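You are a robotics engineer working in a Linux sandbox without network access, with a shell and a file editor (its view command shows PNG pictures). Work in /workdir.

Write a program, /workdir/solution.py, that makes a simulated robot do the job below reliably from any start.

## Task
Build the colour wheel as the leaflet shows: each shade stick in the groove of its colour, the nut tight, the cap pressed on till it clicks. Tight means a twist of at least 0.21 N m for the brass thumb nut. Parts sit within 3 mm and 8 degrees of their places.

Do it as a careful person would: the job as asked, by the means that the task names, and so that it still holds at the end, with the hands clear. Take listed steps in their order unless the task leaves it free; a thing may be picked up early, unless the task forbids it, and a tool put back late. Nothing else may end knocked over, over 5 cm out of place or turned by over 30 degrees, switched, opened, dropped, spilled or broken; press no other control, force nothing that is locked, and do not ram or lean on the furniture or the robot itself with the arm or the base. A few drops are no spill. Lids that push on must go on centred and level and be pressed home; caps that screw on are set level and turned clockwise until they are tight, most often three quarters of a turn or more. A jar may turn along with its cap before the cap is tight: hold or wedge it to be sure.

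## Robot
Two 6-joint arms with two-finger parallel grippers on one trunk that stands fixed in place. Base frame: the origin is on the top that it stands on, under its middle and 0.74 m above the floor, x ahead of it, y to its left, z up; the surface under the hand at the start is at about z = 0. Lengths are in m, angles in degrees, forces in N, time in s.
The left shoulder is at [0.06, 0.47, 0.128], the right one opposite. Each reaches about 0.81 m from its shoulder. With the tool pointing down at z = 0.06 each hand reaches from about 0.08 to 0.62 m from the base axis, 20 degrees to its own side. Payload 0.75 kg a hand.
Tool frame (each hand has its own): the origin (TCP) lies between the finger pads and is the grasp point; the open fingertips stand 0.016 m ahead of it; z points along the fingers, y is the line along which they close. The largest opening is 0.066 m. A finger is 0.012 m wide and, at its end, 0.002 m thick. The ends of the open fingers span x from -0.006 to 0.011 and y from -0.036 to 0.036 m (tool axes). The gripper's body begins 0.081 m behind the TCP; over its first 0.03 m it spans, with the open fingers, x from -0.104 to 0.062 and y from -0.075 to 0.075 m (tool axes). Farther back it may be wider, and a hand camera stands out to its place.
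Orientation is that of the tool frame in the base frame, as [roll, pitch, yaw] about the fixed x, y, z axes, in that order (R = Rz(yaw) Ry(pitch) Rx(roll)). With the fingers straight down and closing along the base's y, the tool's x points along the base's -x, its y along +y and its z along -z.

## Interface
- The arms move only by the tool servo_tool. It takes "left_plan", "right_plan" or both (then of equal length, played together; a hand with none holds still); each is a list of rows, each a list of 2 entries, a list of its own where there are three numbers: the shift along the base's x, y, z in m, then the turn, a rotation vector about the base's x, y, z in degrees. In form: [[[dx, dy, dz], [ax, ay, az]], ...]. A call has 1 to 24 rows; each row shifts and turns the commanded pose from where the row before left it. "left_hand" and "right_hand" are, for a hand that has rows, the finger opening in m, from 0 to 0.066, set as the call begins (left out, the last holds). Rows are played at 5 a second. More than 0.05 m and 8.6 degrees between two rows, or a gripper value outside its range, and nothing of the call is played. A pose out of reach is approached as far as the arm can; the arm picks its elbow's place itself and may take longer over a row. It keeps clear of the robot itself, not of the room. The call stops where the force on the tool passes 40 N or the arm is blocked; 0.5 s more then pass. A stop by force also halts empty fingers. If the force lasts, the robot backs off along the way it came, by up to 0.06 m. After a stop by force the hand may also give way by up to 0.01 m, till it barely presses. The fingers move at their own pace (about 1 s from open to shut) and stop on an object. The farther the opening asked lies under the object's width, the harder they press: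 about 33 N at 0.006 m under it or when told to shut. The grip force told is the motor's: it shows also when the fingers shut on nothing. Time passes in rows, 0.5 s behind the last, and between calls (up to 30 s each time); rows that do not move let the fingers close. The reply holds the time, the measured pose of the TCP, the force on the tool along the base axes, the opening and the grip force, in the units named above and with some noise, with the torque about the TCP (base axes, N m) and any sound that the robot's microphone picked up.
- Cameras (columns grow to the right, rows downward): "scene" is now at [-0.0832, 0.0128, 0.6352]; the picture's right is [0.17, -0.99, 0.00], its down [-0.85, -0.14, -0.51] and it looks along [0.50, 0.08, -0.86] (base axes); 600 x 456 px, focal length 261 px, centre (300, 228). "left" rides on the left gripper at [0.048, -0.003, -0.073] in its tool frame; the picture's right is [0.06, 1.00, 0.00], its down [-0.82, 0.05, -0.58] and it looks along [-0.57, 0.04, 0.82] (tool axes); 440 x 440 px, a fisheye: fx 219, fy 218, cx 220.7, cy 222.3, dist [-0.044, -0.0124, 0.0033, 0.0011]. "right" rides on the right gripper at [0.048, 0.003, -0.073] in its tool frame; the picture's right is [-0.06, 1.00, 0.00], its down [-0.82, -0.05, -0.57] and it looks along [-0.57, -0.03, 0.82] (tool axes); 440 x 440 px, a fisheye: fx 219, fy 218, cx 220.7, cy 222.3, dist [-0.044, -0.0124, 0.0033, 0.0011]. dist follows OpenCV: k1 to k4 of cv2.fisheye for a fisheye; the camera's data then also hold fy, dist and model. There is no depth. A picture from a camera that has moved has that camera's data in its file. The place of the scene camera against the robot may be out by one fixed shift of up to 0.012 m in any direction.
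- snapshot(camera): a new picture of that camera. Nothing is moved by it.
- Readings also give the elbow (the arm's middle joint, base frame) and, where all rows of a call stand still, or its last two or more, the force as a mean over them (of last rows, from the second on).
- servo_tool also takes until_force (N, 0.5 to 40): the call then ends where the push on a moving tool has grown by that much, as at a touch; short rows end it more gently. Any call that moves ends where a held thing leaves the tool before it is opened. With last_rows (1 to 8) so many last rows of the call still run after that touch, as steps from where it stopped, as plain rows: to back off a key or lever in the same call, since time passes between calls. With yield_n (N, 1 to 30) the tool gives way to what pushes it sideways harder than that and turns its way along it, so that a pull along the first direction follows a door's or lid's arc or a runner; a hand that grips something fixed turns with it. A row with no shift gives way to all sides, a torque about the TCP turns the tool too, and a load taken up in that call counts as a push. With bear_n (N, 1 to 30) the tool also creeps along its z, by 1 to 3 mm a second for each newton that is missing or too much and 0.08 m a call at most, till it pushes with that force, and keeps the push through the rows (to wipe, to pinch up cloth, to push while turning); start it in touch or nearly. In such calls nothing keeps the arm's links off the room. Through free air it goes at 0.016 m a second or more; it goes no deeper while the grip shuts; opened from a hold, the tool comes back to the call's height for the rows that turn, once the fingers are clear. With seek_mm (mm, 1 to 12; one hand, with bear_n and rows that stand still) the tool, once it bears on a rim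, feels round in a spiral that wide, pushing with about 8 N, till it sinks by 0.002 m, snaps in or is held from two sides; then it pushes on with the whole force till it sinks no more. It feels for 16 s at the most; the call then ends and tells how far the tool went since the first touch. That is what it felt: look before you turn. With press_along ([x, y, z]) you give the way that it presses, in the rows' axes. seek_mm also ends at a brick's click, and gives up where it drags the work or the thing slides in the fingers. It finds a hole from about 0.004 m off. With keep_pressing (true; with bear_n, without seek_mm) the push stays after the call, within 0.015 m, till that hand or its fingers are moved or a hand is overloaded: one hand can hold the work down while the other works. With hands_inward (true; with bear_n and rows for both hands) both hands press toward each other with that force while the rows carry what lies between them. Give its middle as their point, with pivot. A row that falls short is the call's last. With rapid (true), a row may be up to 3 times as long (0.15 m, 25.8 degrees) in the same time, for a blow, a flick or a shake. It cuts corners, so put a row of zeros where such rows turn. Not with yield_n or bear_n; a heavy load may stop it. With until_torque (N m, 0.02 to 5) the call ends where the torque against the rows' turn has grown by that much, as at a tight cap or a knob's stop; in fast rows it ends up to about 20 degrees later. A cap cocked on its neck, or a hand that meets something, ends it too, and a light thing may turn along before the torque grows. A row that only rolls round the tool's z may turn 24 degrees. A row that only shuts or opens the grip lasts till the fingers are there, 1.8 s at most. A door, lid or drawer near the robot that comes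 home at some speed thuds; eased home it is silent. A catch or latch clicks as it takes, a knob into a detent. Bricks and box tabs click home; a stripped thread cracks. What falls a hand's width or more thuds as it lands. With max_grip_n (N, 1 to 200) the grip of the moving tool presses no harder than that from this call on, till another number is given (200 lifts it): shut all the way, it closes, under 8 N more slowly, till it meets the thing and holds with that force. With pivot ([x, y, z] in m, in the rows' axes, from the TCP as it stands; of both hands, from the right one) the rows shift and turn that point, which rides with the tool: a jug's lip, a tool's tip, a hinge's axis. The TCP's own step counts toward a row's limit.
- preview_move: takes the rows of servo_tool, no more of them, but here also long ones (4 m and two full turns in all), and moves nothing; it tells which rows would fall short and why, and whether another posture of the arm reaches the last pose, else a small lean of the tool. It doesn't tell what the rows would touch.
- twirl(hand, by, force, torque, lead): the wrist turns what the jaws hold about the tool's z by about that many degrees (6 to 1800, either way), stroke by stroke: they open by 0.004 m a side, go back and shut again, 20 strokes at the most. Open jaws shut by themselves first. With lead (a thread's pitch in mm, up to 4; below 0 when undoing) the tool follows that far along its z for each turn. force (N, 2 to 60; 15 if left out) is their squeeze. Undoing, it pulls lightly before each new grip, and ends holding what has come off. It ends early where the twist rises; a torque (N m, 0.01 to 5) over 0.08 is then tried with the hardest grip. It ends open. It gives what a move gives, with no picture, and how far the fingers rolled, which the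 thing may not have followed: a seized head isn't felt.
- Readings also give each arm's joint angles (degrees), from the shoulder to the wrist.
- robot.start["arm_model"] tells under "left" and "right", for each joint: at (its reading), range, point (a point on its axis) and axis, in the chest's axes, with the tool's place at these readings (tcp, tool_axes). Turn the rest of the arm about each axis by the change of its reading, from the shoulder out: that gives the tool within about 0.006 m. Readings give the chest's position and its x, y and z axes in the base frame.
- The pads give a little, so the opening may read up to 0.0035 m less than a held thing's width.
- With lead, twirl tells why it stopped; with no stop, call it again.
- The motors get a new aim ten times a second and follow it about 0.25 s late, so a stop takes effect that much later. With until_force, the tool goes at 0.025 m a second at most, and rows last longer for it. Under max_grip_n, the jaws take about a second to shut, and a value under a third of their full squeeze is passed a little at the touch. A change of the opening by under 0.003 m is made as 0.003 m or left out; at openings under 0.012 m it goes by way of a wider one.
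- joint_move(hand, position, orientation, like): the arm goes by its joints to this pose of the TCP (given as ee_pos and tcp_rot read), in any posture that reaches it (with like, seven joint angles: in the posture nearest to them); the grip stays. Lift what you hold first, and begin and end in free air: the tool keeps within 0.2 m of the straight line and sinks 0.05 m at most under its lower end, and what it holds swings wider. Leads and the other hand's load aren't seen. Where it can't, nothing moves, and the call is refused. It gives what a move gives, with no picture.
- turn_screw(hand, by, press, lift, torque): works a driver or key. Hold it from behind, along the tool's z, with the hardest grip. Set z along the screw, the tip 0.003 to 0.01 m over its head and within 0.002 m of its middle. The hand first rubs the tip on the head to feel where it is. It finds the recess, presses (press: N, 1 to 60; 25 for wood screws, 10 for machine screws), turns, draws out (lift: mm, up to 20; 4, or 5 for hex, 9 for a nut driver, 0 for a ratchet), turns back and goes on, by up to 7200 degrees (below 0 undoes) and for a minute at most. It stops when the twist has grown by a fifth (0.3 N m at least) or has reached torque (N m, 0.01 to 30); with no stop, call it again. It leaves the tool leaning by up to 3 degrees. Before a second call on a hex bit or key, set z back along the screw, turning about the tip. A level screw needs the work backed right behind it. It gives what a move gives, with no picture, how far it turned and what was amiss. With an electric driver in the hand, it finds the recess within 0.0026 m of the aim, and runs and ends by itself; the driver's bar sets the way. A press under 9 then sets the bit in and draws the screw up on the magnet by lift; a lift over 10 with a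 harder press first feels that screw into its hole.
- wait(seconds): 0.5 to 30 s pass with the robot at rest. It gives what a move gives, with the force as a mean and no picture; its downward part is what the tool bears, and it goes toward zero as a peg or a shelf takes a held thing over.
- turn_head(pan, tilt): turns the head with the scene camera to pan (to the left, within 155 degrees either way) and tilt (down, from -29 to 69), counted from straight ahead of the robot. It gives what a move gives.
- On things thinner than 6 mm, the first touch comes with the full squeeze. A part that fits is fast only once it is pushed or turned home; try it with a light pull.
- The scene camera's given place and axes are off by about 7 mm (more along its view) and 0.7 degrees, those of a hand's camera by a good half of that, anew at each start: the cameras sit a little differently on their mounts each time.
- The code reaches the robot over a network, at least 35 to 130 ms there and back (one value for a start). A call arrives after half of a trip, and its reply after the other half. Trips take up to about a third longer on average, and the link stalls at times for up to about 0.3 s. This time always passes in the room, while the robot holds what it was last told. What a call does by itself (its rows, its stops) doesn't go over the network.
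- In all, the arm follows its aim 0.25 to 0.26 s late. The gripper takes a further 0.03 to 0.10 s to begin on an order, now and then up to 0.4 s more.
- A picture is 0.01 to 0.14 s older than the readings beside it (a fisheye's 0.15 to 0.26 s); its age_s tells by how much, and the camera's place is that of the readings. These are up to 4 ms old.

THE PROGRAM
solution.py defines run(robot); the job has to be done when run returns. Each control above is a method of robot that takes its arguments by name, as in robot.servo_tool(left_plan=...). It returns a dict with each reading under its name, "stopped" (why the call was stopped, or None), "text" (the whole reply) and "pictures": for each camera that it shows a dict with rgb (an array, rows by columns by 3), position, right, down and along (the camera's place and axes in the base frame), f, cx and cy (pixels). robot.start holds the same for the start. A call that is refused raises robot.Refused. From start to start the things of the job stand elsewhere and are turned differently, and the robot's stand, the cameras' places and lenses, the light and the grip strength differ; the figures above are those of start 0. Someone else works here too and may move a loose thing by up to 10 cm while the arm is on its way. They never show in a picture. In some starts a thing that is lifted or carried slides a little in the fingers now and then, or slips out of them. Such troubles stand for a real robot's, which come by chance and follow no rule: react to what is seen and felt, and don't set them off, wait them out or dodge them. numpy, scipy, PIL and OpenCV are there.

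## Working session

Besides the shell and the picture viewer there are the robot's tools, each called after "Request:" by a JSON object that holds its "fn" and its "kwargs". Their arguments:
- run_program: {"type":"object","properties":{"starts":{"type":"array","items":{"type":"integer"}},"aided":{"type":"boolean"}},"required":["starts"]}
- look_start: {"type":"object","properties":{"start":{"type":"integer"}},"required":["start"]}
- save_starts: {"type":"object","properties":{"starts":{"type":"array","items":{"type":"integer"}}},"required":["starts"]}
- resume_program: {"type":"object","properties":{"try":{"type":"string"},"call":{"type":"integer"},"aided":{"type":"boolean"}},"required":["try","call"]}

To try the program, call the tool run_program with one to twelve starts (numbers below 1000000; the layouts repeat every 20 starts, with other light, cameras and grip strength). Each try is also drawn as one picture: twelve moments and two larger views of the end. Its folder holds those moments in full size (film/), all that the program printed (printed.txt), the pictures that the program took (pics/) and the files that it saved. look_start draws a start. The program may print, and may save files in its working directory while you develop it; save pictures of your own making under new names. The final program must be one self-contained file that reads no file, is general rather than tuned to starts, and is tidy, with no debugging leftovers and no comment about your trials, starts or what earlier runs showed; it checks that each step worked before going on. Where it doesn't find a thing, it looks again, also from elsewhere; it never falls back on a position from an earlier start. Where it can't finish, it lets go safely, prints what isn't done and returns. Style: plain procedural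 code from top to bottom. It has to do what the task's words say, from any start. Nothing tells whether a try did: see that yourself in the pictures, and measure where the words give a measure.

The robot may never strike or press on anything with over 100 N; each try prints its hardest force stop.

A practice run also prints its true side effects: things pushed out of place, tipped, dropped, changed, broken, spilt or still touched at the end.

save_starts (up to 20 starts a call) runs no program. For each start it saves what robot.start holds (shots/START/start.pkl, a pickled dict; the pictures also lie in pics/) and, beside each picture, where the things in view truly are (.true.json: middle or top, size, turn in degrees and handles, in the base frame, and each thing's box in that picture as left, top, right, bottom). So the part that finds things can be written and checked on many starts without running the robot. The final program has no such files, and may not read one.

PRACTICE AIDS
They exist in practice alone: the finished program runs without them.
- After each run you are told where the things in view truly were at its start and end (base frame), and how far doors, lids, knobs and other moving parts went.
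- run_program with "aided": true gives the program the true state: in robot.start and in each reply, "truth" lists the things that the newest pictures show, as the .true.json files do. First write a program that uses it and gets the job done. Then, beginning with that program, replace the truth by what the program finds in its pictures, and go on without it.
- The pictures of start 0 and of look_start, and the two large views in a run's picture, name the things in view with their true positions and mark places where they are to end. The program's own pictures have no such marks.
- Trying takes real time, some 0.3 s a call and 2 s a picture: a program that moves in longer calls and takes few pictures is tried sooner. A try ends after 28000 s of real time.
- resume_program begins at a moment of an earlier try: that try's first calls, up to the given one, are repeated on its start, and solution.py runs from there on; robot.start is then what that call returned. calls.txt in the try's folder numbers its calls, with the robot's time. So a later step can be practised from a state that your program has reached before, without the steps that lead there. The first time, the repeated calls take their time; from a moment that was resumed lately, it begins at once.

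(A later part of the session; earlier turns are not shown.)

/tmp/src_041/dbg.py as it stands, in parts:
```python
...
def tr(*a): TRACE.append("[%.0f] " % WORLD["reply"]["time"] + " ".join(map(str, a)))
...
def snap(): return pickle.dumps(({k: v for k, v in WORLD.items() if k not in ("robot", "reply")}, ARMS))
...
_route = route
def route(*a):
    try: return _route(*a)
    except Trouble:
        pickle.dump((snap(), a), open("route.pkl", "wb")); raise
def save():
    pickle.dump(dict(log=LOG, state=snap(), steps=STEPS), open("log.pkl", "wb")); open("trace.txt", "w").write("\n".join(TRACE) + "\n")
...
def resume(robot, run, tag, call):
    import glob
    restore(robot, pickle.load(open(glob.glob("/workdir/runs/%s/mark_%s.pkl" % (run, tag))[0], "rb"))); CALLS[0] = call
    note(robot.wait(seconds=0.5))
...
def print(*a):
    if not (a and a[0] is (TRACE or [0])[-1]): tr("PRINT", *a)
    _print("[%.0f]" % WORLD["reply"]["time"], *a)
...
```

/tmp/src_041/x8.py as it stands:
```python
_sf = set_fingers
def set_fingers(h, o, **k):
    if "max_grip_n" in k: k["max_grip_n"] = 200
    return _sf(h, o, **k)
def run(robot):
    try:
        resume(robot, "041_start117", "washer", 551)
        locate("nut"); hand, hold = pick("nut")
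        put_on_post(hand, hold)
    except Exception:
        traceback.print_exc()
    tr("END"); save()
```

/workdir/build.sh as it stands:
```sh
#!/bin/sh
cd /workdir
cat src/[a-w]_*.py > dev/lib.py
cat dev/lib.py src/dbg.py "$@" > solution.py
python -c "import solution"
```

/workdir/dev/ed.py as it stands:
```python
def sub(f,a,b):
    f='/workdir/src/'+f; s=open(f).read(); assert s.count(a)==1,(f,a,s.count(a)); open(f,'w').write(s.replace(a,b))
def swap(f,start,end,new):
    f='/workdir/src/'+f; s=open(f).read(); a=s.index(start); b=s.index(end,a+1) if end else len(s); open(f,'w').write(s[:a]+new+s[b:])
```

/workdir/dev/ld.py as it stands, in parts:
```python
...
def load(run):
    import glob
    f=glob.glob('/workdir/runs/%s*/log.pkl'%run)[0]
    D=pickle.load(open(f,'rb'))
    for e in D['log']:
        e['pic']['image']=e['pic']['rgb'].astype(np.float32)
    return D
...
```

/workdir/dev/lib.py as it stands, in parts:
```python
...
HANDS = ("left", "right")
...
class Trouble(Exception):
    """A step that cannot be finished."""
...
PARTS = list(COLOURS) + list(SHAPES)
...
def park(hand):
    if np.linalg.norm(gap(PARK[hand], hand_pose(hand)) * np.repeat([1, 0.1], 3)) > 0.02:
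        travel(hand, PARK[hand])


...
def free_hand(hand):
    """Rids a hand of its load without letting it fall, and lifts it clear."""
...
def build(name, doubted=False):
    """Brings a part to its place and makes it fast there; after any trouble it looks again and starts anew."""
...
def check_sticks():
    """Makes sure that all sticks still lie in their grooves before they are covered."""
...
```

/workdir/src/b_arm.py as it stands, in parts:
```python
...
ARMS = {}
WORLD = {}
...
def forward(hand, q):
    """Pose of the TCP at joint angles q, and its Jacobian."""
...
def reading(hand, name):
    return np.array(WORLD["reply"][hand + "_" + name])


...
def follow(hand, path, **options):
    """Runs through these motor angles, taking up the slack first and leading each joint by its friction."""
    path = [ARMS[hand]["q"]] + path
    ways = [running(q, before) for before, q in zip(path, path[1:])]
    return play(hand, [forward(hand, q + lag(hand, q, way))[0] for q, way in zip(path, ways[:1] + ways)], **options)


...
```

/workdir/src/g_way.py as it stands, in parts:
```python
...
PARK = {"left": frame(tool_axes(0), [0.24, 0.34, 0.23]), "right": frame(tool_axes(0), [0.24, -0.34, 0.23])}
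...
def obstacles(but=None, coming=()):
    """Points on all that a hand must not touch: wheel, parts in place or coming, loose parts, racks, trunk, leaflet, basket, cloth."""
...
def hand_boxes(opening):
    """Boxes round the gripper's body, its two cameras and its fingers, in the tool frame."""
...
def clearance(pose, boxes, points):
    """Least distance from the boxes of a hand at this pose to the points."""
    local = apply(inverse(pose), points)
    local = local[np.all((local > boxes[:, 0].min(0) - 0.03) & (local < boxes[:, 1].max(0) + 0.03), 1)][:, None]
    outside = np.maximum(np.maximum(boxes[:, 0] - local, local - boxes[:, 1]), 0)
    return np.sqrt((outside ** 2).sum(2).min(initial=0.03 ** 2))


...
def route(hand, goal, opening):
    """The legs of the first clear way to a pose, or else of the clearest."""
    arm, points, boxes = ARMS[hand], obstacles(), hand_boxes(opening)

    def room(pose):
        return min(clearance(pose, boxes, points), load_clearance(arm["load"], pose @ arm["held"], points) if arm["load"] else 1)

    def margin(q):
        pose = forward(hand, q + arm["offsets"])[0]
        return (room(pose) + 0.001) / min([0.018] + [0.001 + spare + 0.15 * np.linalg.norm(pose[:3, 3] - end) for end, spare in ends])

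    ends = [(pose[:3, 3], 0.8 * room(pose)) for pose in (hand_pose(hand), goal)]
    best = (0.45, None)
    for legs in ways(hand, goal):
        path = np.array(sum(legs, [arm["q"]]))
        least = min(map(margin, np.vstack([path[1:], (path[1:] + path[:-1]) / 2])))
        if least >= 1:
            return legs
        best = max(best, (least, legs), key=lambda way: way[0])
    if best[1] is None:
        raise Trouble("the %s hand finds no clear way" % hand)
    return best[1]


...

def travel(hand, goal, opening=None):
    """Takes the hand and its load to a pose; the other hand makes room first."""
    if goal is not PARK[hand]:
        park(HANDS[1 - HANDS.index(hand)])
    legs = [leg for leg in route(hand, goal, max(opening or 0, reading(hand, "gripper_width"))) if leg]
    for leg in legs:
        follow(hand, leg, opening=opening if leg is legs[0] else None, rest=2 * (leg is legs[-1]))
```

```bash
cd /workdir && cat src/x8.py && ls runs | tail -15 && ls runs/045_start116 && tail -5 runs/045_start116/printed.txt && python - <<'E'
import pickle,sys
sys.path.insert(0,'dev')
import numpy as np
w,a=pickle.loads(pickle.load(open('runs/045_start116/mark_state1.pkl','rb')))
print(w['built'], {k:v.round(3) for k,v in w['places'].items()})
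E
```

```text
F = frame(rotation([np.pi, 0, 0]), UP * 0.019)
def views(point):
    points = obstacles(); n = 0
    for lean, turn, hand in ((0, 0, 0), (15, 60, 0), (30, 0, 0), (30, -60, 0), (30, 120, 0), (-10, -120, 0), (0, 30, 1), (15, -60, 1), (30, 0, 1), (30, 60, 1), (30, -120, 1)):
        hand = HANDS[hand]
        axes = tool_axes(bearing(point - ARMS[hand]["shoulder"]) + turn * DEG, lean * DEG)
        view = frame(axes, point - axes @ (0.13 * SIGHT + ARMS[hand]["mount"][:3, 3]))
        if posture(hand, shifted(view, UP * 0.02), 3 * DEG) is not None and clearance(view, hand_boxes(0.066), points) > 0.018:
            try:
                travel(hand, view, 0.066); look(hand); tr("VIEW", hand, lean, turn)
            except Trouble as t: tr(t)
def reverse_step():
    real = WORLD["places"]["nut"]; WORLD["places"]["nut"] = real @ F
    first, giver, way = takings("nut", real @ F, obstacles("nut"))[0]
    spot = plan_relay(giver, "nut", way)[1]
    WORLD["places"]["nut"] = real; say("reverse", giver, ps(spot))
    take(giver, "nut", F @ way)
    arm = ARMS[giver]; spot = spot @ inverse(F); spot = resting("nut", spot, floor_at(spot[:3, 3]))
    travel(giver, shifted(spot @ inverse(arm["held"]), UP * 0.025))
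    look_at_load(giver, False)
    goal = spot @ inverse(arm["held"])
    lower(giver, shifted(goal, UP * max(0.001, floor_at(spot[:3, 3]) + 0.001 - apply(goal, TIP)[2])))
    let_go(giver); tr("LEFT", ps(WORLD["places"]["nut"]))
def run(robot):
    try:
        resume(robot, "041_start116", "washer", CALL)
        locate("nut")
        for k in range(2):
            reverse_step()
            if k: WORLD["places"]["nut"] = resting("nut", frame(F[:3, :3], apply(WORLD["places"]["nut"], UP * 0.0095)), floor_at(WORLD["places"]["nut"][:3, 3]))
            views(apply(WORLD["places"]["nut"], UP * 0.0095)); hand_truths("right", "nut"); mark("state%d" % k)
    except Exception:
        traceback.print_exc()
    tr("END"); save()
CALL = 556
040_start110
040_start131
041_start112
041_start113
041_start115
041_start116
041_start117
041_start118
041_start119
041_start123
041_start125
042_start117
043_start117
044_start117
045_start116
calls.txt
film
film.png
log.pkl
mark_state0.pkl
mark_state1.pkl
pics
printed.txt
solution.py
trace.txt
[775] [775]    T []
[775] [775] MARK state0 call 602
[775] [775] reverse left [190. 140.   8.] [0. 0. 0.]
[866] [866]    T []
[866] [866] MARK state1 call 653
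['orange', 'yellow', 'green', 'teal', 'blue', 'purple', 'pink', 'brown', 'black', 'grey', 'white', 'red', 'cover', 'sleeve', 'washer'] {'cap': array([[1.   , 0.   , 0.   , 0.153],
       [0.   , 1.   , 0.   , 0.044],
       [0.   , 0.   , 1.   , 0.008],
       [0.   , 0.   , 0.   , 1.   ]]), 'nut': array([[ 1.   ,  0.   ,  0.   ,  0.19 ],
       [ 0.   , -1.   , -0.   ,  0.14 ],
       [ 0.   ,  0.   , -1.   ,  0.023],
       [ 0.   ,  0.   ,  0.   ,  1.   ]])}
```

```bash
cd /workdir && cat > src/x7.py <<'E'
def run(robot):
    try:
        t = round(robot.start["time"])
        key = min(RESUMES, key=lambda k: abs(k - t))
        resume(robot, *RESUMES[key])
        if key == 866: WORLD["places"].pop("nut")
        for name in PARTS:
            if name == "cover" and name not in WORLD["built"]: check_sticks()
            if name not in WORLD["built"]: build(name)
        for hand in HANDS:
            free_hand(hand); park(hand)
    except Exception:
        traceback.print_exc()
    tr("END"); save()
RESUMES = {866: ("045_start116", "state1", 653), 731: ("041_start117", "washer", 551)}
E
./build.sh src/x7.py && grep -n "BUILT washer" runs/041_start117/trace.txt
```

```text
750:[731] BUILT washer call 551
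```

Request:
{"fn": "resume_program", "kwargs": {"try": "045_start116", "call": 653}}

```text
start 116: the program ran to its end; ended at 1053 s after 57 calls; force stops 0; side effects: cw nut is still touched; picture: runs/046_start116/film.png
truly, at the start (base frame, m): wheel stand middle [0.265, -0.002, 0.071], turned -90.0 degrees; red shade stick middle [0.287, 0.25, 0.019], turned 90.0 degrees; orange shade stick middle [0.331, -0.23, 0.019], turned -90.0 degrees; yellow shade stick middle [0.155, 0.25, 0.019], turned 90.0 degrees; green shade stick middle [0.199, -0.23, 0.019], turned -90.0 degrees; teal shade stick middle [0.375, 0.25, 0.019], turned 90.0 degrees; blue shade stick middle [0.243, -0.23, 0.019], turned -90.0 degrees; purple shade stick middle [0.199, 0.25, 0.019], turned 90.0 degrees; pink shade stick middle [0.375, -0.23, 0.019], turned -90.0 degrees; brown shade stick middle [0.155, -0.23, 0.019], turned -90.0 degrees; black shade stick middle [0.331, 0.25, 0.019], turned 90.0 degrees; grey shade stick middle [0.287, -0.23, 0.019], turned -90.0 degrees; white shade stick middle [0.243, 0.25, 0.019], turned 90.0 degrees; black wheel cover middle [0.335, 0.145, 0.019], turned -90.0 degrees; pink grip sleeve middle [0.372, -0.101, 0.026], turned -80.0 degrees; wide washer middle [0.265, -0.14, 0.017], turned -90.0 degrees
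truly, at the end (base frame, m): wheel stand middle [0.265, -0.003, 0.071], turned -90.0 degrees; red shade stick middle [0.332, -0.002, 0.048], turned 0.0 degrees; orange shade stick middle [0.323, -0.036, 0.048], turned -30.0 degrees; yellow shade stick middle [0.299, -0.06, 0.048], turned -60.0 degrees; green shade stick middle [0.265, -0.069, 0.048], turned -90.0 degrees; teal shade stick middle [0.232, -0.06, 0.048], turned -120.0 degrees; blue shade stick middle [0.208, -0.036, 0.048], turned -150.0 degrees; purple shade stick middle [0.199, -0.003, 0.048], turned 180.0 degrees; pink shade stick middle [0.207, 0.03, 0.048], turned 150.0 degrees; brown shade stick middle [0.232, 0.054, 0.048], turned 120.0 degrees; black shade stick middle [0.265, 0.064, 0.048], turned 90.0 degrees; grey shade stick middle [0.299, 0.055, 0.048], turned 59.0 degrees; white shade stick middle [0.322, 0.031, 0.048], turned 30.0 degrees; black wheel cover middle [0.265, -0.002, 0.06], turned -30.0 degrees; pink grip sleeve middle [0.265, -0.002, 0.088], turned -49.0 degrees; wide washer middle [0.265, -0.002, 0.107], turned -32.0 degrees
[966] Trouble with the nut: the right hand finds no clear way.
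[979] Trouble with the nut: the right hand finds no clear way.
[990] Trouble with the nut: the right hand finds no clear way.
[1002] Trouble with the nut: the right hand finds no clear way.
[1015] Trouble with the nut: the right hand finds no clear way.
[1029] Trouble with the nut: the right hand finds no clear way.
[1042] Trouble with the nut: the right hand finds no clear way.
[1053] Trouble with the nut: the right hand finds no clear way.
Traceback (most recent call last):
  File "solution.py", line 1920, in run
    if name not in WORLD["built"]: build(name)
                                   ~~~~~^^^^^^
  File "solution.py", line 1838, in g
    r = f(*a, **k); after(r, *a, **k); return r
  File "solution.py", line 1789, in build
    raise Trouble("the %s could not be put in its place" % title(name))
<run_path>.Trouble: the nut could not be put in its place
```

```bash
cd /workdir && head -60 runs/046_start116/trace.txt | cut -c1-220
```

```text
[873]   travel right [ 240. -340.  230.] [180.   0. 180.] err [ 0.3  0.9 -1.3] [-0.   0.2  0.3] F [-6.3 -4.  -5.9]
[873] look 0 scene call 657
[877]   travel left [194.  146.2  75.4] [180.   30.  112.3] err [ 0.2 -0.6  2.3] [-0.2 -0.   0.1] F [ 1.7 -0.5  6.2]
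[877] look 1 left call 659
[877]    anyhow nut [190.7 140.6  23.9] [180.    0.2 180. ] 0.88 True
[877]   INSPECT nut [194.5 141.    8. ] [0. 0. 0.] True
[877] PLAN nut inf inf None None
[877] PLAN nut 0.0 0.0 left [ 1.  -1.7 18.5] [180.   0. 120.]
[877] PLAN nut 0.0 0.0 right [ 1.   1.7 18.5] [-180.    0. -120.]
[877] PLAN nut 0.1 0.0 left [ 0.5 -1.9 18.5] [180.   0. 105.]
[877] PLAN nut 0.0 0.0 left [ 1.  -1.7 18.5] [180.   0. 120.]
[877] PLAN nut 0.0 0.0 left [ 1.  -1.7 18.5] [180.   0. 120.]
[877] PLAN nut 0.0 0.0 left [ 1.  -1.7 18.5] [180.   0. 120.]
[877] PLAN nut 0.1 0.0 left [ 0.5 -1.9 18.5] [180.   0. 105.]
[877] PLAN nut 0.0 0.0 left [ 1.  -1.7 18.5] [180.   0. 120.]
[877] PLAN nut 0.0 0.0 left [ 1.  -1.7 18.5] [180.   0. 120.]
[899]   travel left [184.5 140.6  58.2] [180.   55.2 180. ] err [0.7 0.1 2.8] [-0.2 -0.6  0.1] F [ 0.7 -2.2  3.8]
[899] look 2 left call 662
[899]    see nut [-0.   0.6 -0.9] [ 0.  -0.5 -0. ] at [190.8 141.3  24.8] [-180.     0.6  180. ] share 0.89
[901]    step err [ 0.3 -0.6  1.9] [ 0.  -0.4 -0.3] F [-0.2 -3.   4.9]
[901] look 3 left call 665
[901]    see nut [ 0.   0.1 -0.3] [-0.2 -0.7  0. ] at [190.7 141.3  25. ] [179.8   1.3 180. ] share 0.62
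[904]    step err [ 0.6  1.5 -1.9] [0.2 0.2 0.4] F [ 1.9  7.6 10.8]
[905]    step err [-0.5  1.6 -3.4] [0.2 0.4 0.5] F [-1.2 -4.1 12.1]
[907]    fingers 0.0 0.0292 16.2
[909] look 4 left call 672
[909]    see nut [ 0.7 -2.   0.2] [0.6 2.5 0. ] at [189.2 139.2  38.8] [-179.7   -1.5 -179.7] share 0.60
[909]    held [-1.3 -1.1  4.7] [-0.1 58.  -0.7] in seat [-80.3 139.  -71.1] [-179.7   -1.8 -179.4]
[909] PLAN nut 0.0 0.0 left [ 1.  -1.7 18.5] [180.   0. 120.]
[909] PLAN nut 0.0 0.0 right [ 1.   1.7 18.5] [-180.    0. -120.]
[909] PLAN nut 0.1 0.0 left [ 0.5 -1.9 18.5] [180.   0. 105.]
[909] PLAN nut 0.0 0.0 left [ 1.  -1.7 18.5] [180.   0. 120.]
[909] PLAN nut 0.0 0.0 left [ 1.  -1.7 18.5] [180.   0. 120.]
[909] PLAN nut 0.0 0.0 left [ 1.  -1.7 18.5] [180.   0. 120.]
[909] PLAN nut 0.1 0.0 left [ 0.5 -1.9 18.5] [180.   0. 105.]
[909] PLAN nut 0.0 0.0 left [ 1.  -1.7 18.5] [180.   0. 120.]
[909] PLAN nut 0.0 0.0 left [ 1.  -1.7 18.5] [180.   0. 120.]
[926]   travel left [175.2 161.8  52.3] [-179.6  -32.  -135.6] err [ 0.9 -1.   2. ] [-0.3 -0.2  0.2] F [ 2.3 -1.2  5. ]
[926] look 5 left call 676
[926]    see nut [-0.9  2.2 -0.1] [-0.7 -0.3  0. ] at [172.6 162.6  44.7] [135.5 -89.4 -91.3] share 0.75
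[926]    held [-1.8  1.1  5.5] [-0.8 57.7 -0.7] in seat [-96.9 162.4 -65.1] [107.3 -89.4 -62.8]
[928]    step err [ 0.4 -0.9  0.2] [ 0.2 -0.2  0. ] F [0.2 2.8 9.9]
[930]    fingers 0.044 0.0439 0.1
[937]   travel left [169.8 161.4  84.3] [180.   30.  109.3] err [ 0.6 -0.5  1.8] [-0.2 -0.2 -0. ] F [ 3.8 -9.  -2.9]
[937] look 6 left call 683
[937]    anyhow nut [174.  163.   22.8] [   7.3   89.7 -127.3] 0.64 True
[937]   INSPECT nut [174.6 160.9  23.4] [ 10.9 -89.7  34.2] True
[937] PLAN nut 16.6 9.0 right [-7.8  0.  14.4] [180. -45.  -0.]
[937] PLAN nut 0.1 0.0 right [ 0.5  1.9 18.5] [ 180.    0. -105.]
[937] PLAN nut 0.1 0.0 right [ 0.5  1.9 18.5] [ 180.    0. -105.]
[947]   travel left [240. 340. 230.] [180.   0. 180.] err [ 0.  -0.1  1.5] [-0.2 -0.1 -0.2] F [-4.   3.  -6.1]
[959]   travel right [163.9 152.8  65.7] [-180.    44.7 -134.7] err [ 1.2 -0.2 -0.9] [-0.2 -0.4  0.1] F [-0.8  2.7  3.7]
[959] look 7 right call 688
[959]    see nut [-1.  -1.2 -1.5] [0.6 0.3 0. ] at [174.2 164.9  23.9] [ 44.3  89.9 -90.9] share 0.95
[961]    step err [0.7 0.5 1. ] [ 0.1 -0.4  0.1] F [-0.3  0.5  3.1]
[961] look 8 right call 691
[961]    see nut [-0.7  0.1  0.2] [0.3 0.7 0. ] at [174.2 164.7  24.5] [176.7  89.4  41.2] share 0.91
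[963]    step err [ 0.8  0.2 -0.4] [ 0.1 -0.2 -0.2] F [-0.6  4.1  3.5]
[965]    fingers 0.0 0.0272 15.9
[966] look 9 right call 696
```

View /workdir/runs/046_start116/film.png

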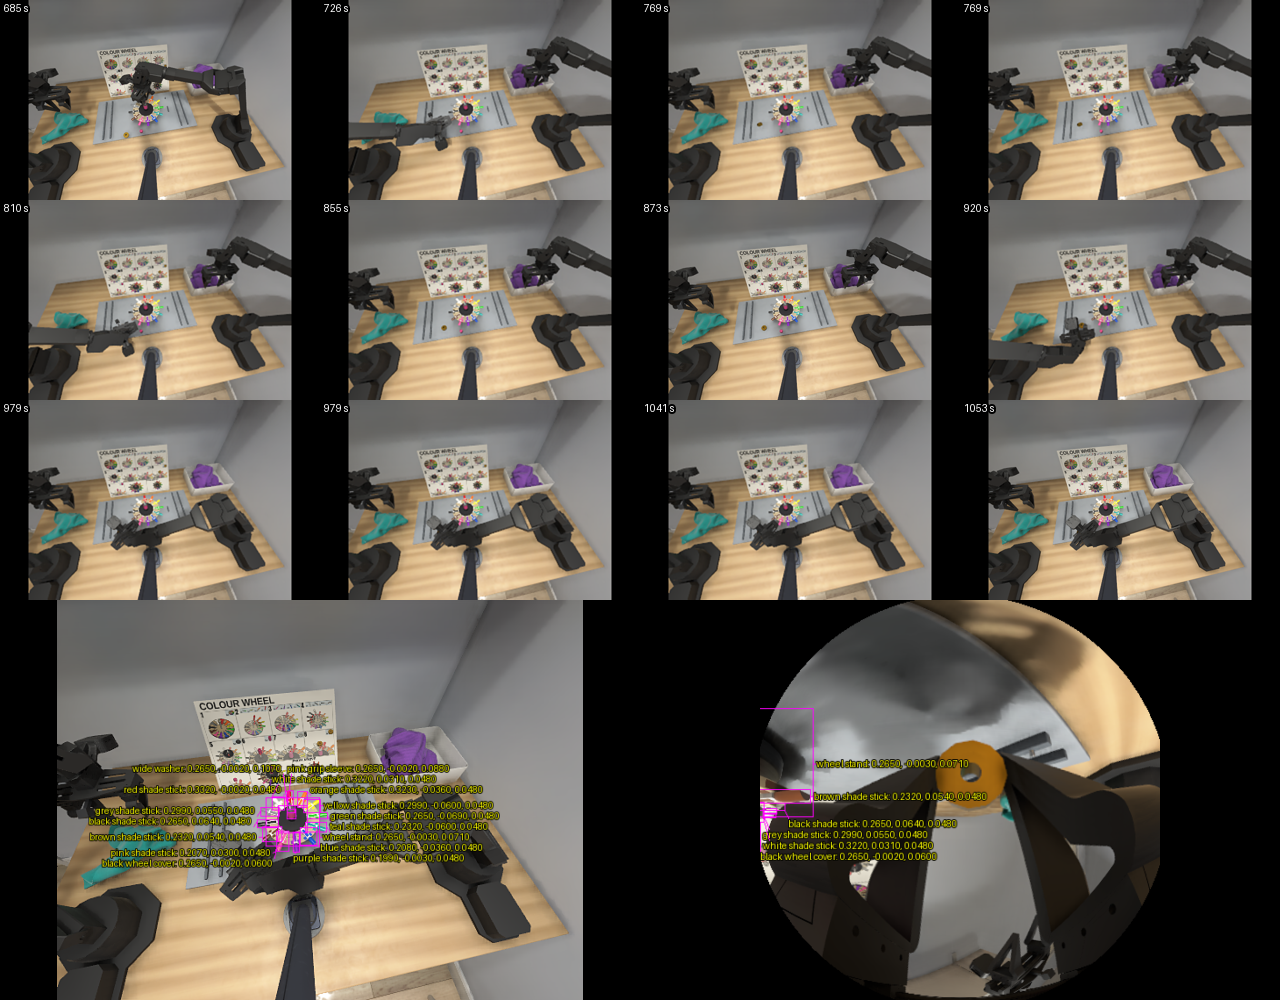

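```bash
cd /workdir && sed -n 60,72p runs/046_start116/trace.txt | cut -c1-200; cat dev/t_route.py; cat dev/off.py
```

```text
[966] look 9 right call 696
[966]    see nut [-0.4 -0.8  1. ] [-1.2  0.1 -0. ] at [172.4 163.2  36.2] [152.7  89.7  18.4] share 0.88
[966]    held [-6.3  0.1 14.2] [178.7 -45.1  -0. ] in seat [-97.2 163.  -73.5] [-116.7   89.9  109.4]
[966] PLAN nut 0.1 0.0 left [ 0.5 -1.9 18.5] [180.   0. 105.]
[966] PLAN nut 0.1 0.0 right [ 0.5  1.9 18.5] [ 180.    0. -105.]
[966] PRINT Trouble with the nut: the right hand finds no clear way.
[979] PLAN nut 0.5 0.4 left [ 0.5 -1.9 18.5] [180.   0. 105.]
[979] PLAN nut 0.5 0.2 right [ 2.   0.  18.5] [180.   0. 180.]
[979] PRINT Trouble with the nut: the right hand finds no clear way.
[990] PLAN nut 0.9 0.4 right [ 1.7 -1.  18.5] [180.   0. 150.]
[990] PLAN nut 0.4 0.1 right [ 1.7  1.  18.5] [ 180.    0. -150.]
[990] PRINT Trouble with the nut: the right hand finds no clear way.
[1002] PLAN nut 0.8 0.3 right [ 2.   0.  18.5] [180.   0. 180.]
from off import *
blob,a=pickle.load(open('../runs/%s/route.pkl'%sys.argv[1],'rb'))
w,ar=pickle.loads(blob); WORLD.update(w); ARMS.update(ar)
def ps(T): return (T[:3,3]*1e3).round(1), Rotation.from_matrix(T[:3,:3]).as_euler('xyz',True).round(1)
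hand,goal,op=a; print(hand,ps(goal),op, ps(hand_pose(hand)), ARMS[hand]['q']/DEG, posture(hand,goal)/DEG)
pts=obstacles(); B=hand_boxes(op); arm=ARMS[hand]
def show(path):
    print([round(1e3*clearance(forward(hand,q+arm['offsets'])[0],B,pts)) for q in path])
for h in (0.14,0.24):
    up=line(hand,arm['q'],raised(hand,hand_pose(hand),h)); ac=line(hand,up[-1],raised(hand,goal,h)); print(h,ps(raised(hand,hand_pose(hand),h)),ps(raised(hand,goal,h))); show(up); show(ac)
t=time.time()
try:
    for leg in route(hand,goal,op): show(leg)
except Trouble as e: print(e)
print(time.time()-t)
import sys; sys.path.insert(0,'/workdir')
from dev.ld import *
from dev.lib import *
import json, time
class R: pass
def truth(s):
    tr=json.load(open(f'/workdir/shots/{s}/pics/000_scene.true.json')); return tr['things'] if isinstance(tr,dict) else tr
def begin(s, places=True):
    r=R(); r.start=pickle.load(open(f'/workdir/shots/{s}/start.pkl','rb')); set_up(r); P={}
    for t in truth(s):
        w=t['name'].split()
        if w[-1]=='stick': P[w[0]]=frame(turn_z(t['yaw']*DEG),np.r_[t['centre'][:2],0.02])@frame(None,[-0.033,0,0]); yaw=t['yaw'] if w[0]=='red' else locals().get('yaw')
        elif w[-1] in SHAPES: P[w[-1]]=frame(None,np.r_[t['centre'][:2],t['foot_top_z'][0]])
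        elif w[-1]=='stand': WORLD['wheel']=frame(turn_z((t['yaw']+90)*DEG),np.r_[t['centre'][:2],0.0475])
    WORLD['mat']=frame(turn_z((yaw-90)*DEG),np.r_[np.mean([P[c][:2,3] for c in COLOURS],0),0])
    if places: WORLD['places']=P
    p=dict(r.start['pictures']['scene']); p['pose']=camera_pose(p); p['image']=p['rgb'].astype(np.float32)
    return p,P
def at(D,i):
    w,a=pickle.loads(D['log'][i]['state']); WORLD.clear(); WORLD.update(attempt=0, dice=np.random.RandomState(0)); WORLD.update(w); ARMS.update(a); return D['log'][i]['pic']
def draw(im,p,pts,s=1,col=(0,0,255)):
    for u,v in pixels(p,pts): cv2.circle(im,(int(round(((u+.5)*s-.5)*16)),int(round(((v+.5)*s-.5)*16))),10,col,-1,cv2.LINE_AA,4)
```

```bash
cd /workdir/dev && python t_route.py 046_start116
```

```text
right (array([  98.4, -121.9,   42. ]), array([-178.8,  -33.1,   44.1])) 0.0272 (array([160.3, 156.3,  52.9]), array([ 178.3,   45.5, -137. ])) [ 91.52  43.07  69.99 -51.63  41.86  73.05] [ 99.41   1.36 135.76 -56.36  32.09 -86.34]
0.14 (array([160.3, 156.3, 140. ]), array([ 178.3,   45.5, -137. ])) (array([  98.4, -121.9,  140. ]), array([-178.8,  -33.1,   44.1]))
[10, 10, 11]
[2, 0, 0, 0, 0, 0, 0, 0, 0, 0, 0, 0, 0, 0, 0, 1, 5, 7, 15, 28, 30, 30, 30]
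0.24 (array([160.3, 156.3, 240. ]), array([ 178.3,   45.5, -137. ])) (array([  98.4, -121.9,  240. ]), array([-178.8,  -33.1,   44.1]))
[10, 9, 8, 8, 9, 10, 25]
[18, 7, 0, 0, 0, 0, 0, 0, 0, 0, 0, 0, 0, 0, 0, 0, 6, 7, 14, 28, 30, 30, 30]
the right hand finds no clear way
6.222579479217529
```

```bash
cd /workdir/dev && cat ed.py && python - <<'E'
from ed import *
sub('g_way.py','''    """The legs of the first clear way to a pose, or else of the clearest."""''','''    """The legs of the first clear way to a pose, or else of the clearest; None if all are too narrow."""''')
sub('g_way.py','''    if best[1] is None:
        raise Trouble("the %s hand finds no clear way" % hand)
    return best[1]
''','''    return best[1]
''')
swap('g_way.py','def travel(hand','@@END@@' ,'') if False else None
E
python - <<'E'
p='/workdir/src/g_way.py'; s=open(p).read()
i=s.index('def travel(hand')
s=s[:i]+'''def travel(hand, goal, opening=None):
    """Takes the hand and its load to a pose, if need be by way of its parking place; the other hand makes room first."""
    width = max(opening or 0, reading(hand, "gripper_width"))
    if goal is not PARK[hand]:
        park(HANDS[1 - HANDS.index(hand)])
    legs = route(hand, goal, width)
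    if legs is None and goal is not PARK[hand]:
        park(hand)
        legs = route(hand, goal, width)
    if legs is None:
        raise Trouble("the %s hand finds no clear way" % hand)
    legs = [leg for leg in legs if leg]
    for leg in legs:
        follow(hand, leg, opening=opening if leg is legs[0] else None, rest=2 * (leg is legs[-1]))

'''
open(p,'w').write(s)
p='/workdir/src/dbg.py'; s=open(p).read()
s=s.replace('''    try: return _route(*a)
    except Trouble:
        pickle.dump((snap(), a), open("route.pkl", "wb")); raise
''','''    r = _route(*a)
    if r is None: pickle.dump((snap(), a), open("route.pkl", "wb")); tr("   NO ROUTE")
    return r
''')
open(p,'w').write(s)
E
cd /workdir && ./build.sh src/x7.py && cd dev && cat > /tmp/t.py <<'E'
import sys; sys.path.insert(0,'/workdir/dev')
from off import *
blob,a=pickle.load(open('../runs/046_start116/route.pkl','rb'))
w,ar=pickle.loads(blob); WORLD.update(w); ARMS.update(ar)
hand,goal,op=a; pts=obstacles(); B=hand_boxes(op); arm=ARMS[hand]
def show(path): print([round(1e3*clearance(forward(hand,q+arm['offsets'])[0],B,pts)) for q in path])
legs=route(hand,PARK[hand],op)
for l in legs: show(l)
arm['q']=sum(legs,[])[-1]
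for l in route(hand,goal,op): show(l)
E
python /tmp/t.py
```

```text
def sub(f,a,b):
    f='/workdir/src/'+f; s=open(f).read(); assert s.count(a)==1,(f,a,s.count(a)); open(f,'w').write(s.replace(a,b))
def swap(f,start,end,new):
    f='/workdir/src/'+f; s=open(f).read(); a=s.index(start); b=s.index(end,a+1) if end else len(s); open(f,'w').write(s[:a]+new+s[b:])
[13, 14, 16, 18, 17, 17, 17]
[23, 29, 30, 30, 30, 30, 30, 27, 19, 23, 23, 30, 30, 30, 30, 30, 30, 30, 30, 30, 30, 30, 30, 30, 30, 30]
[]
[]
[30, 30, 30, 30, 30, 30, 30, 30, 30, 30, 30, 30, 30, 30, 30, 30, 30, 30, 30, 30, 30, 30, 30, 30]
[30, 30]
```

Request:
{"fn": "resume_program", "kwargs": {"try": "045_start116", "call": 653}}

```text
start 116: the program ran to its end; ended at 1309 s after 259 calls; force stops 0; side effects: none; picture: runs/047_start116/film.png
truly, at the start (base frame, m): wheel stand middle [0.265, -0.002, 0.071], turned -90.0 degrees; red shade stick middle [0.287, 0.25, 0.019], turned 90.0 degrees; orange shade stick middle [0.331, -0.23, 0.019], turned -90.0 degrees; yellow shade stick middle [0.155, 0.25, 0.019], turned 90.0 degrees; green shade stick middle [0.199, -0.23, 0.019], turned -90.0 degrees; teal shade stick middle [0.375, 0.25, 0.019], turned 90.0 degrees; blue shade stick middle [0.243, -0.23, 0.019], turned -90.0 degrees; purple shade stick middle [0.199, 0.25, 0.019], turned 90.0 degrees; pink shade stick middle [0.375, -0.23, 0.019], turned -90.0 degrees; brown shade stick middle [0.155, -0.23, 0.019], turned -90.0 degrees; black shade stick middle [0.331, 0.25, 0.019], turned 90.0 degrees; grey shade stick middle [0.287, -0.23, 0.019], turned -90.0 degrees; white shade stick middle [0.243, 0.25, 0.019], turned 90.0 degrees; black wheel cover middle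 [0.335, 0.145, 0.019], turned -90.0 degrees; pink grip sleeve middle [0.372, -0.101, 0.026], turned -80.0 degrees; wide washer middle [0.265, -0.14, 0.017], turned -90.0 degrees
truly, at the end (base frame, m): wheel stand middle [0.265, -0.001, 0.071], turned -92.0 degrees; red shade stick middle [0.331, -0.003, 0.048], turned -2.0 degrees; orange shade stick middle [0.321, -0.037, 0.048], turned -32.0 degrees; yellow shade stick middle [0.296, -0.059, 0.048], turned -62.0 degrees; green shade stick middle [0.262, -0.067, 0.048], turned -92.0 degrees; teal shade stick middle [0.229, -0.057, 0.048], turned -122.0 degrees; blue shade stick middle [0.206, -0.032, 0.048], turned -152.0 degrees; purple shade stick middle [0.198, 0.001, 0.048], turned 178.0 degrees; pink shade stick middle [0.208, 0.034, 0.048], turned 148.0 degrees; brown shade stick middle [0.233, 0.057, 0.048], turned 118.0 degrees; black shade stick middle [0.267, 0.065, 0.048], turned 88.0 degrees; grey shade stick middle [0.3, 0.055, 0.048], turned 58.0 degrees; white shade stick middle [0.323, 0.03, 0.048], turned 28.0 degrees; black wheel cover middle [0.265, -0.001, 0.059], turned -33.0 degrees; pink grip sleeve middle [0.265, -0.001, 0.088], turned -52.0 degrees; wide washer middle [0.264, -0.001, 0.107], turned -35.0 degrees
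[1244] The nut took a twist of 0.35 N m.
```

```bash
cd /workdir && grep -E "misplaced|twist|heard|INSPECT|NO ROUTE|BUILT|bear|!" runs/047_start116/trace.txt | cut -c1-200 | head -70
```

```text
[877]   INSPECT nut [194.5 141.    8. ] [0. 0. 0.] True
[942]   INSPECT nut [101.  180.1  16.6] [ 71.9 -89.7  63.6] True
[989]   INSPECT nut [100.  -98.7   2.4] [ 0.3 -0.2 44.8] True
[1017]    misplaced nut [0.37 7.37 1.8  0.  ]
[1022]    misplaced nut [0.46 8.51 1.16 0.  ]
[1028]    bear 13 [ 5.6 13.3 13.9] depth 12
[1048]    misplaced nut [0.23 7.11 0.94 0.  ]
[1054]    bear 13 [ 4.4  9.4 14.4] depth 12
[1073]    misplaced nut [0.03 5.59 1.42 0.  ]
[1081]    bear 13 [ 4.  10.6 16.5] depth 16
[1100]    misplaced nut [0.28 5.07 0.6  0.  ]
[1107]    bear 13 [ 4.5 11.1 13.8] depth 12
[1126]    misplaced nut [0.3  4.22 1.01 0.  ]
[1132]    bear 13 [ 4.5  9.7 14.6] depth 12
[1151]    misplaced nut [0.24 2.96 1.42 0.  ]
[1158]    bear 13 [ 3.8  9.9 15.3] depth 12
[1177]    misplaced nut [0.59 2.3  1.36 0.  ]
[1183]    bear 13 [ 5.1 12.  13.6] depth 12
[1203]    misplaced nut [0.2  1.31 1.3  0.  ]
[1210]    bear 13 [ 4.3  9.8 14.1] depth 12
[1214]    ! stopped in row 10 (right hand): the torque grew by the amount asked; the commanded pose is now the measured one ['stopped in row 10 (right hand): the torque grew by the amount asked; the c
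[1220]    misplaced nut [0.21 0.89 1.52 0.  ]
[1225]    bear 13 [ 4.2 10.9 13.9] depth 8
[1238]    twist 0.355
[1242]    misplaced nut [0.18 0.68 0.62 0.  ]
[1244] PRINT The nut took a twist of 0.35 N m.
[1244] BUILT nut call 862
[1251]   INSPECT cap [152.5  43.5   8. ] [0. 0. 0.] True
[1299]    ! None ['heard: snap']
[1299]    bear 30 [ 1.2 -2.5 22.2] depth 27
[1303]    misplaced cap [0.67 1.66 2.7  0.  ]
[1303] BUILT cap call 909
```

Request:
{"fn": "resume_program", "kwargs": {"try": "041_start117", "call": 551}}

```text
start 117: the program ran to its end; ended at 2277 s after 648 calls; force stops 0; side effects: none; picture: runs/048_start117/film.png
truly, at the start (base frame, m): wheel stand middle [0.317, 0.002, 0.071], turned -89.0 degrees; red shade stick middle [0.337, 0.254, 0.019], turned 91.0 degrees; orange shade stick middle [0.386, -0.225, 0.019], turned -89.0 degrees; yellow shade stick middle [0.205, 0.252, 0.019], turned 91.0 degrees; green shade stick middle [0.254, -0.226, 0.019], turned -89.0 degrees; teal shade stick middle [0.425, 0.255, 0.019], turned 91.0 degrees; blue shade stick middle [0.298, -0.226, 0.019], turned -89.0 degrees; purple shade stick middle [0.249, 0.253, 0.019], turned 91.0 degrees; pink shade stick middle [0.43, -0.224, 0.019], turned -89.0 degrees; brown shade stick middle [0.21, -0.227, 0.019], turned -89.0 degrees; black shade stick middle [0.381, 0.254, 0.019], turned 91.0 degrees; grey shade stick middle [0.342, -0.225, 0.019], turned -89.0 degrees; white shade stick middle [0.293, 0.253, 0.019], turned 91.0 degrees; black wheel cover middle [0.386, 0.15, 0.019], turned -89.0 degrees; pink grip sleeve middle [0.425, -0.043, 0.026], turned -97.0 degrees; wide washer middle [0.319, -0.136, 0.017], turned -89.0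 degrees
truly, at the end (base frame, m): wheel stand middle [0.317, 0.002, 0.071], turned -89.0 degrees; red shade stick middle [0.384, 0.003, 0.048], turned 2.0 degrees; orange shade stick middle [0.375, -0.03, 0.048], turned -30.0 degrees; yellow shade stick middle [0.351, -0.055, 0.048], turned -59.0 degrees; green shade stick middle [0.317, -0.064, 0.048], turned -91.0 degrees; teal shade stick middle [0.285, -0.056, 0.048], turned -118.0 degrees; blue shade stick middle [0.26, -0.032, 0.048], turned -149.0 degrees; purple shade stick middle [0.251, 0.002, 0.048], turned -179.0 degrees; pink shade stick middle [0.26, 0.035, 0.048], turned 151.0 degrees; brown shade stick middle [0.283, 0.059, 0.048], turned 121.0 degrees; black shade stick middle [0.317, 0.069, 0.048], turned 91.0 degrees; grey shade stick middle [0.349, 0.06, 0.048], turned 61.0 degrees; white shade stick middle [0.374, 0.036, 0.048], turned 31.0 degrees; black wheel cover middle [0.317, 0.002, 0.06], turned 1.0 degrees; pink grip sleeve middle [0.317, 0.003, 0.088], turned -37.0 degrees; wide washer middle [0.317, 0.002, 0.107], turned -25.0 degrees
[756] Trouble with the nut: stopped in row 6 (left hand): the held thing left the tool.
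[941] Trouble with the nut: no hand can bring the nut to its place.
[1177] Trouble with the nut: the nut is not to be found.
[1393] Trouble with the nut: the nut is not to be found.
[1612] Trouble with the nut: the nut is not to be found.
[1827] Trouble with the nut: the nut is not to be found.
[2039] Trouble with the nut: the nut is not to be found.
[2277] Trouble with the nut: the nut is not to be found.
Traceback (most recent call last):
  File "solution.py", line 1926, in run
    if name not in WORLD["built"]: build(name)
                                   ~~~~~^^^^^^
  File "solution.py", line 1844, in g
    r = f(*a, **k); after(r, *a, **k); return r
  File "solution.py", line 1795, in build
    raise Trouble("the %s could not be put in its place" % title(name))
<run_path>.Trouble: the nut could not be put in its place
```

```bash
cd /workdir && awk -F'[][]' '$2<1000' runs/048_start117/trace.txt | grep -v "step err" | cut -c1-190 | head -90
```

```text
[735]   travel left [189.3  89.6  78.9] [-180.    30.   108.7] err [-0.   0.4  1.4] [-0.   0.1 -0.2] F [  4.1 -11.   -2.2]
[735] look 0 left call 554
[735]    anyhow nut [194.8  74.    8.3] [-0.3 -0.   0. ] 0.81 True
[735]   INSPECT nut [193.   76.5   8. ] [0. 0. 0.] True
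[735] PLAN nut 0.3 0.2 left [ 1.  -1.7 18.5] [180.   0. 120.]
[744]   travel left [195.8  72.3  61.8] [-180.    0.  120.] err [ 0.1 -0.3 -0.1] [ 0.2  0.2 -0.2] F [-0.1 -1.6  4.8]
[744] look 1 left call 557
[744]    see nut [-0.2  1.1  0.7] [-0.1 -0.   0. ] at [194.6  75.1   9. ] [-0.1 -0.   0. ] share 0.91
[746] look 2 left call 560
[746]    see nut [-0.  -0.2 -0.3] [0.1 0.1 0. ] at [194.6  74.9   8.7] [0.1 0.1 0. ] share 0.95
[750]    fingers 0.0 0.0273 15.6
[752] look 3 left call 565
[752]    see nut [0.  0.8 0.5] [0.5 0.6 0. ] at [195.   75.8  24.7] [ 0.5  0.6 -0.1] share 0.87
[752]    held [ 1.3 -0.1 16.6] [-179.7   -0.7  120. ] in seat [-122.3   74.2  -84.6] [ 0.6  0.8 -1. ]
[756]    ! stopped in row 6 (left hand): the held thing left the tool; the commanded pose is now the measured one ['heard: thud', 'stopped in row 6 (left hand): the held thing left the tool;
[756] PRINT Trouble with the nut: stopped in row 6 (left hand): the held thing left the tool.
[762]   travel left [240. 340. 230.] [180.   0. 180.] err [ 1.   1.  -0.5] [0.1 0.2 0.1] F [ 6.4 -6.2  3.8]
[762] look 4 scene call 571
[767]   travel left [320.4   0.9 182. ] [180.  15. 119.] err [ 0.3 -0.5 -0.3] [-0.2 -0.1 -0.2] F [-8.3 15.  -6.2]
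[767] look 5 left call 573
[767]    wheel [-0.1  0.2 -0.3] [-0.   0.   0.1] 125
[767]    see nut None at None share 0.43
[767]    misplaced nut [inf inf inf inf]
[771]   travel left [240. 340. 230.] [180.   0. 180.] err [ 0.   0.  -0.3] [ 0.1 -0.2 -0.1] F [ 6.4 -6.1  4.1]
[771] look 6 scene call 575
[775]   travel left [396.2 475.5  70.9] [180.   30.  149.7] err [ 0.3  0.2 -0.4] [-0.2 -0.   0.2] F [0.5 0.5 5.8]
[775] look 7 left call 578
[775]    anyhow nut [383.3 461.5  14.3] [179.9   0.  180. ] 0.3 False
[775]   INSPECT nut [407.5 468.    0. ] [0. 0. 0.] False
[783]   travel left [438.9 480.4  70.9] [ 180.    30.  -178.5] err [ 0.7  0.3 -1. ] [ 0.  -0.1  0.3] F [1.2 0.5 5.4]
[783] look 8 left call 582
[783]    anyhow nut [489.  495.4  16.6] [ 180.   -0. -180.] 0.17 True
[783]   INSPECT nut [452.5 480.    0. ] [0. 0. 0.] False
[790]   travel left [318.4 184.5 160.5] [180.    0.  132.1] err [ 0.1 -0.4 -0.5] [0.  0.1 0.1] F [-6.4 10.1 -4.3]
[790] look 9 left call 585
[794]   travel left [460.2 164.8  70.9] [180.   30.  142.6] err [-0.3 -0.5  0.2] [-0.2 -0.1 -0.1] F [ 2.5 -1.1  4.6]
[794] look 10 left call 588
[794]    anyhow nut [445.9 158.4  14.6] [-179.9   -0.1  180. ] 0.31 False
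[794]   INSPECT nut [470.5 156.    0. ] [0. 0. 0.] False
[802]   travel left [240. 340. 230.] [180.   0. 180.] err [-0.1 -0.3 -0.7] [0.  0.1 0.2] F [ 0.  -1.4 -7.3]
[806]   travel right [ 173.5 -103.5   73.8] [-180.    30.  -138.1] err [ 0.2 -0.1 -1.1] [-0.   0.2  0.1] F [ 0.  -7.   1.7]
[806] look 11 right call 593
[806]    anyhow nut [ 213.1 -101.5    8.6] [-0.  0. -0.] 0.3 False
[806]   INSPECT nut [182.5 -94.5   8. ] [0. 0. 0.] False
[812]   travel right [ 317.3 -156.6  155.7] [-180.     0.  -129.3] err [ 0.7 -0.3 -0.5] [-0.4  0.3  0.1] F [-8.6 -9.2 -5.2]
[812] look 12 right call 595
[815]   travel right [ 240. -340.  230.] [180.   0. 180.] err [-1.4  0.2  0.2] [-0.2  0.1 -0.2] F [6.3 5.2 4.1]
[818]   travel left [240.3 129.1  78.9] [180.   30.  148.8] err [ 0.2 -0.7  0.5] [-0.3 -0.1  0.1] F [-0.7  0.7  3.8]
[818] look 13 left call 598
[818]    anyhow nut [265.7 102.1  25.8] [ 179.1   85.4 -119.1] 0.31 False
[818]   INSPECT nut [251.5 121.5   8. ] [0. 0. 0.] False
[824]   travel left [240. 340. 230.] [180.   0. 180.] err [-0.5  0.4  0.1] [0.  0.3 0. ] F [ 0.5 -2.  -6.7]
[829]   travel right [ 459.8 -116.4   65.8] [-180.    30.   160.4] err [1.2 0.1 1.5] [-0.  -0.2  0.1] F [2.4 4.3 3.3]
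[829] look 14 right call 602
[829]    anyhow nut [ 510.8 -122.5    0.9] [0.1 0.  0. ] 0.28 False
[829]   INSPECT nut [ 472. -120.    0.] [0. 0. 0.] False
[836]   travel right [ 240. -340.  230.] [180.   0. 180.] err [ 0.1 -0.3 -0.9] [-0.1  0.1  0. ] F [5.5 4.8 3.6]
[839]   travel left [188.3  94.  160.5] [-180.     0.   108.8] err [ 1.3 -0.7  0.1] [-0.2 -0.1 -0.1] F [-3.6 10.3 -1.8]
[839] look 15 left call 606
[842]   travel left [240. 340. 230.] [180.   0. 180.] err [ 1.1 -0.6  0.2] [0.1 0.1 0.2] F [ 6.6 -5.1  3.7]
[848]   travel right [  47.6 -170.7   65.8] [180.   30.  -56.3] err [0.8 0.2 0.5] [ 0.1  0.1 -0.2] F [1.3 0.5 5.6]
[848] look 16 right call 610
[848]    anyhow nut [  49.2 -183.6   14.4] [-179.9   -0.1  180. ] 0.14 True
[848]   INSPECT nut [  40.  -160.5    0. ] [0. 0. 0.] False
[856]   travel right [  40.  -149.1   65.8] [180.   30.  -86.3] err [-0.1  0.3 -0.4] [-0.1  0.   0.1] F [1.2 0.7 5.7]
[856] look 17 right call 614
[856]    anyhow nut [  62.9 -106.7    0.4] [-0.2 -0.   0. ] 0.28 False
[856]   INSPECT nut [  38.5 -136.5    0. ] [0. 0. 0.] False
[862]   travel right [187.7 -66.6 155.7] [-180.     0.  -107.5] err [0.  0.7 0.4] [-0.3  0.3  0.1] F [ -5.2 -12.5  -4.5]
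[862] look 18 right call 617
[866]   travel right [ 240. -340.  230.] [180.   0. 180.] err [-0.4 -1.3 -0.2] [0.  0.2 0. ] F [6.5 5.3 3.7]
[872]   travel left [ 32.2 170.9  70.9] [180.   30.   53.3] err [ 0.7 -0.6 -0.2] [0.1 0.1 0.2] F [ 1.7 -0.7  6.6]
[872] look 19 left call 621
[872]    anyhow nut [ 35.6 162.3  14.3] [-180.   -0.  180.] 0.11 False
[872]   INSPECT nut [ 23.5 160.5   0. ] [0. 0. 0.] False
[877]   travel left [ 56.8 135.6  70.9] [180.   30.   58.2] err [ 0.2 -0.5  0.6] [-0.2  0.1  0.1] F [-2.8 10.   0.5]
[877] look 20 left call 623
[877]    anyhow nut [ 63.7 151.7  15.7] [180.    0.1 180. ] 0.15 False
[877]   INSPECT nut [ 49.  124.5   0. ] [0. 0. 0.] False
[885]   travel left [418.4 114.5 160.5] [180.    0.  135.2] err [ 0.4 -0.2 -0.5] [-0.  -0.1 -0.1] F [-13.2  12.8  -5.6]
[885] look 21 left call 626
[889]   travel left [240. 340. 230.] [180.   0. 180.] err [ 0.7  0.6 -0.4] [0.  0.2 0.3] F [ 7.  -5.7  3.5]
[893]   travel right [ 449.  -165.9   65.8] [-180.    30.  -141.9] err [-0.  -1.2  0.5] [ 0.1 -0.3  0.1] F [1.9 1.1 4.2]
[893] look 22 right call 630
[893]    anyhow nut [ 430.8 -154.5   14.7] [ 180.    -0.1 -180. ] 0.37 False
[893]   INSPECT nut [ 458.5 -157.5    0. ] [0. 0. 0.] False
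[898]   travel right [ 456.1 -189.4   65.8] [-180.    30.  -144.6] err [0.8 0.6 3.5] [ 0.3 -0.2 -0.1] F [10.1  7.4 -1.5]
[898] look 23 right call 632
[898]    anyhow nut [ 443.5 -177.2    7.1] [-179.9   -0.1  180. ] 0.35 False
[898]   INSPECT nut [ 466.  -181.5    0. ] [0. 0. 0.] False
```

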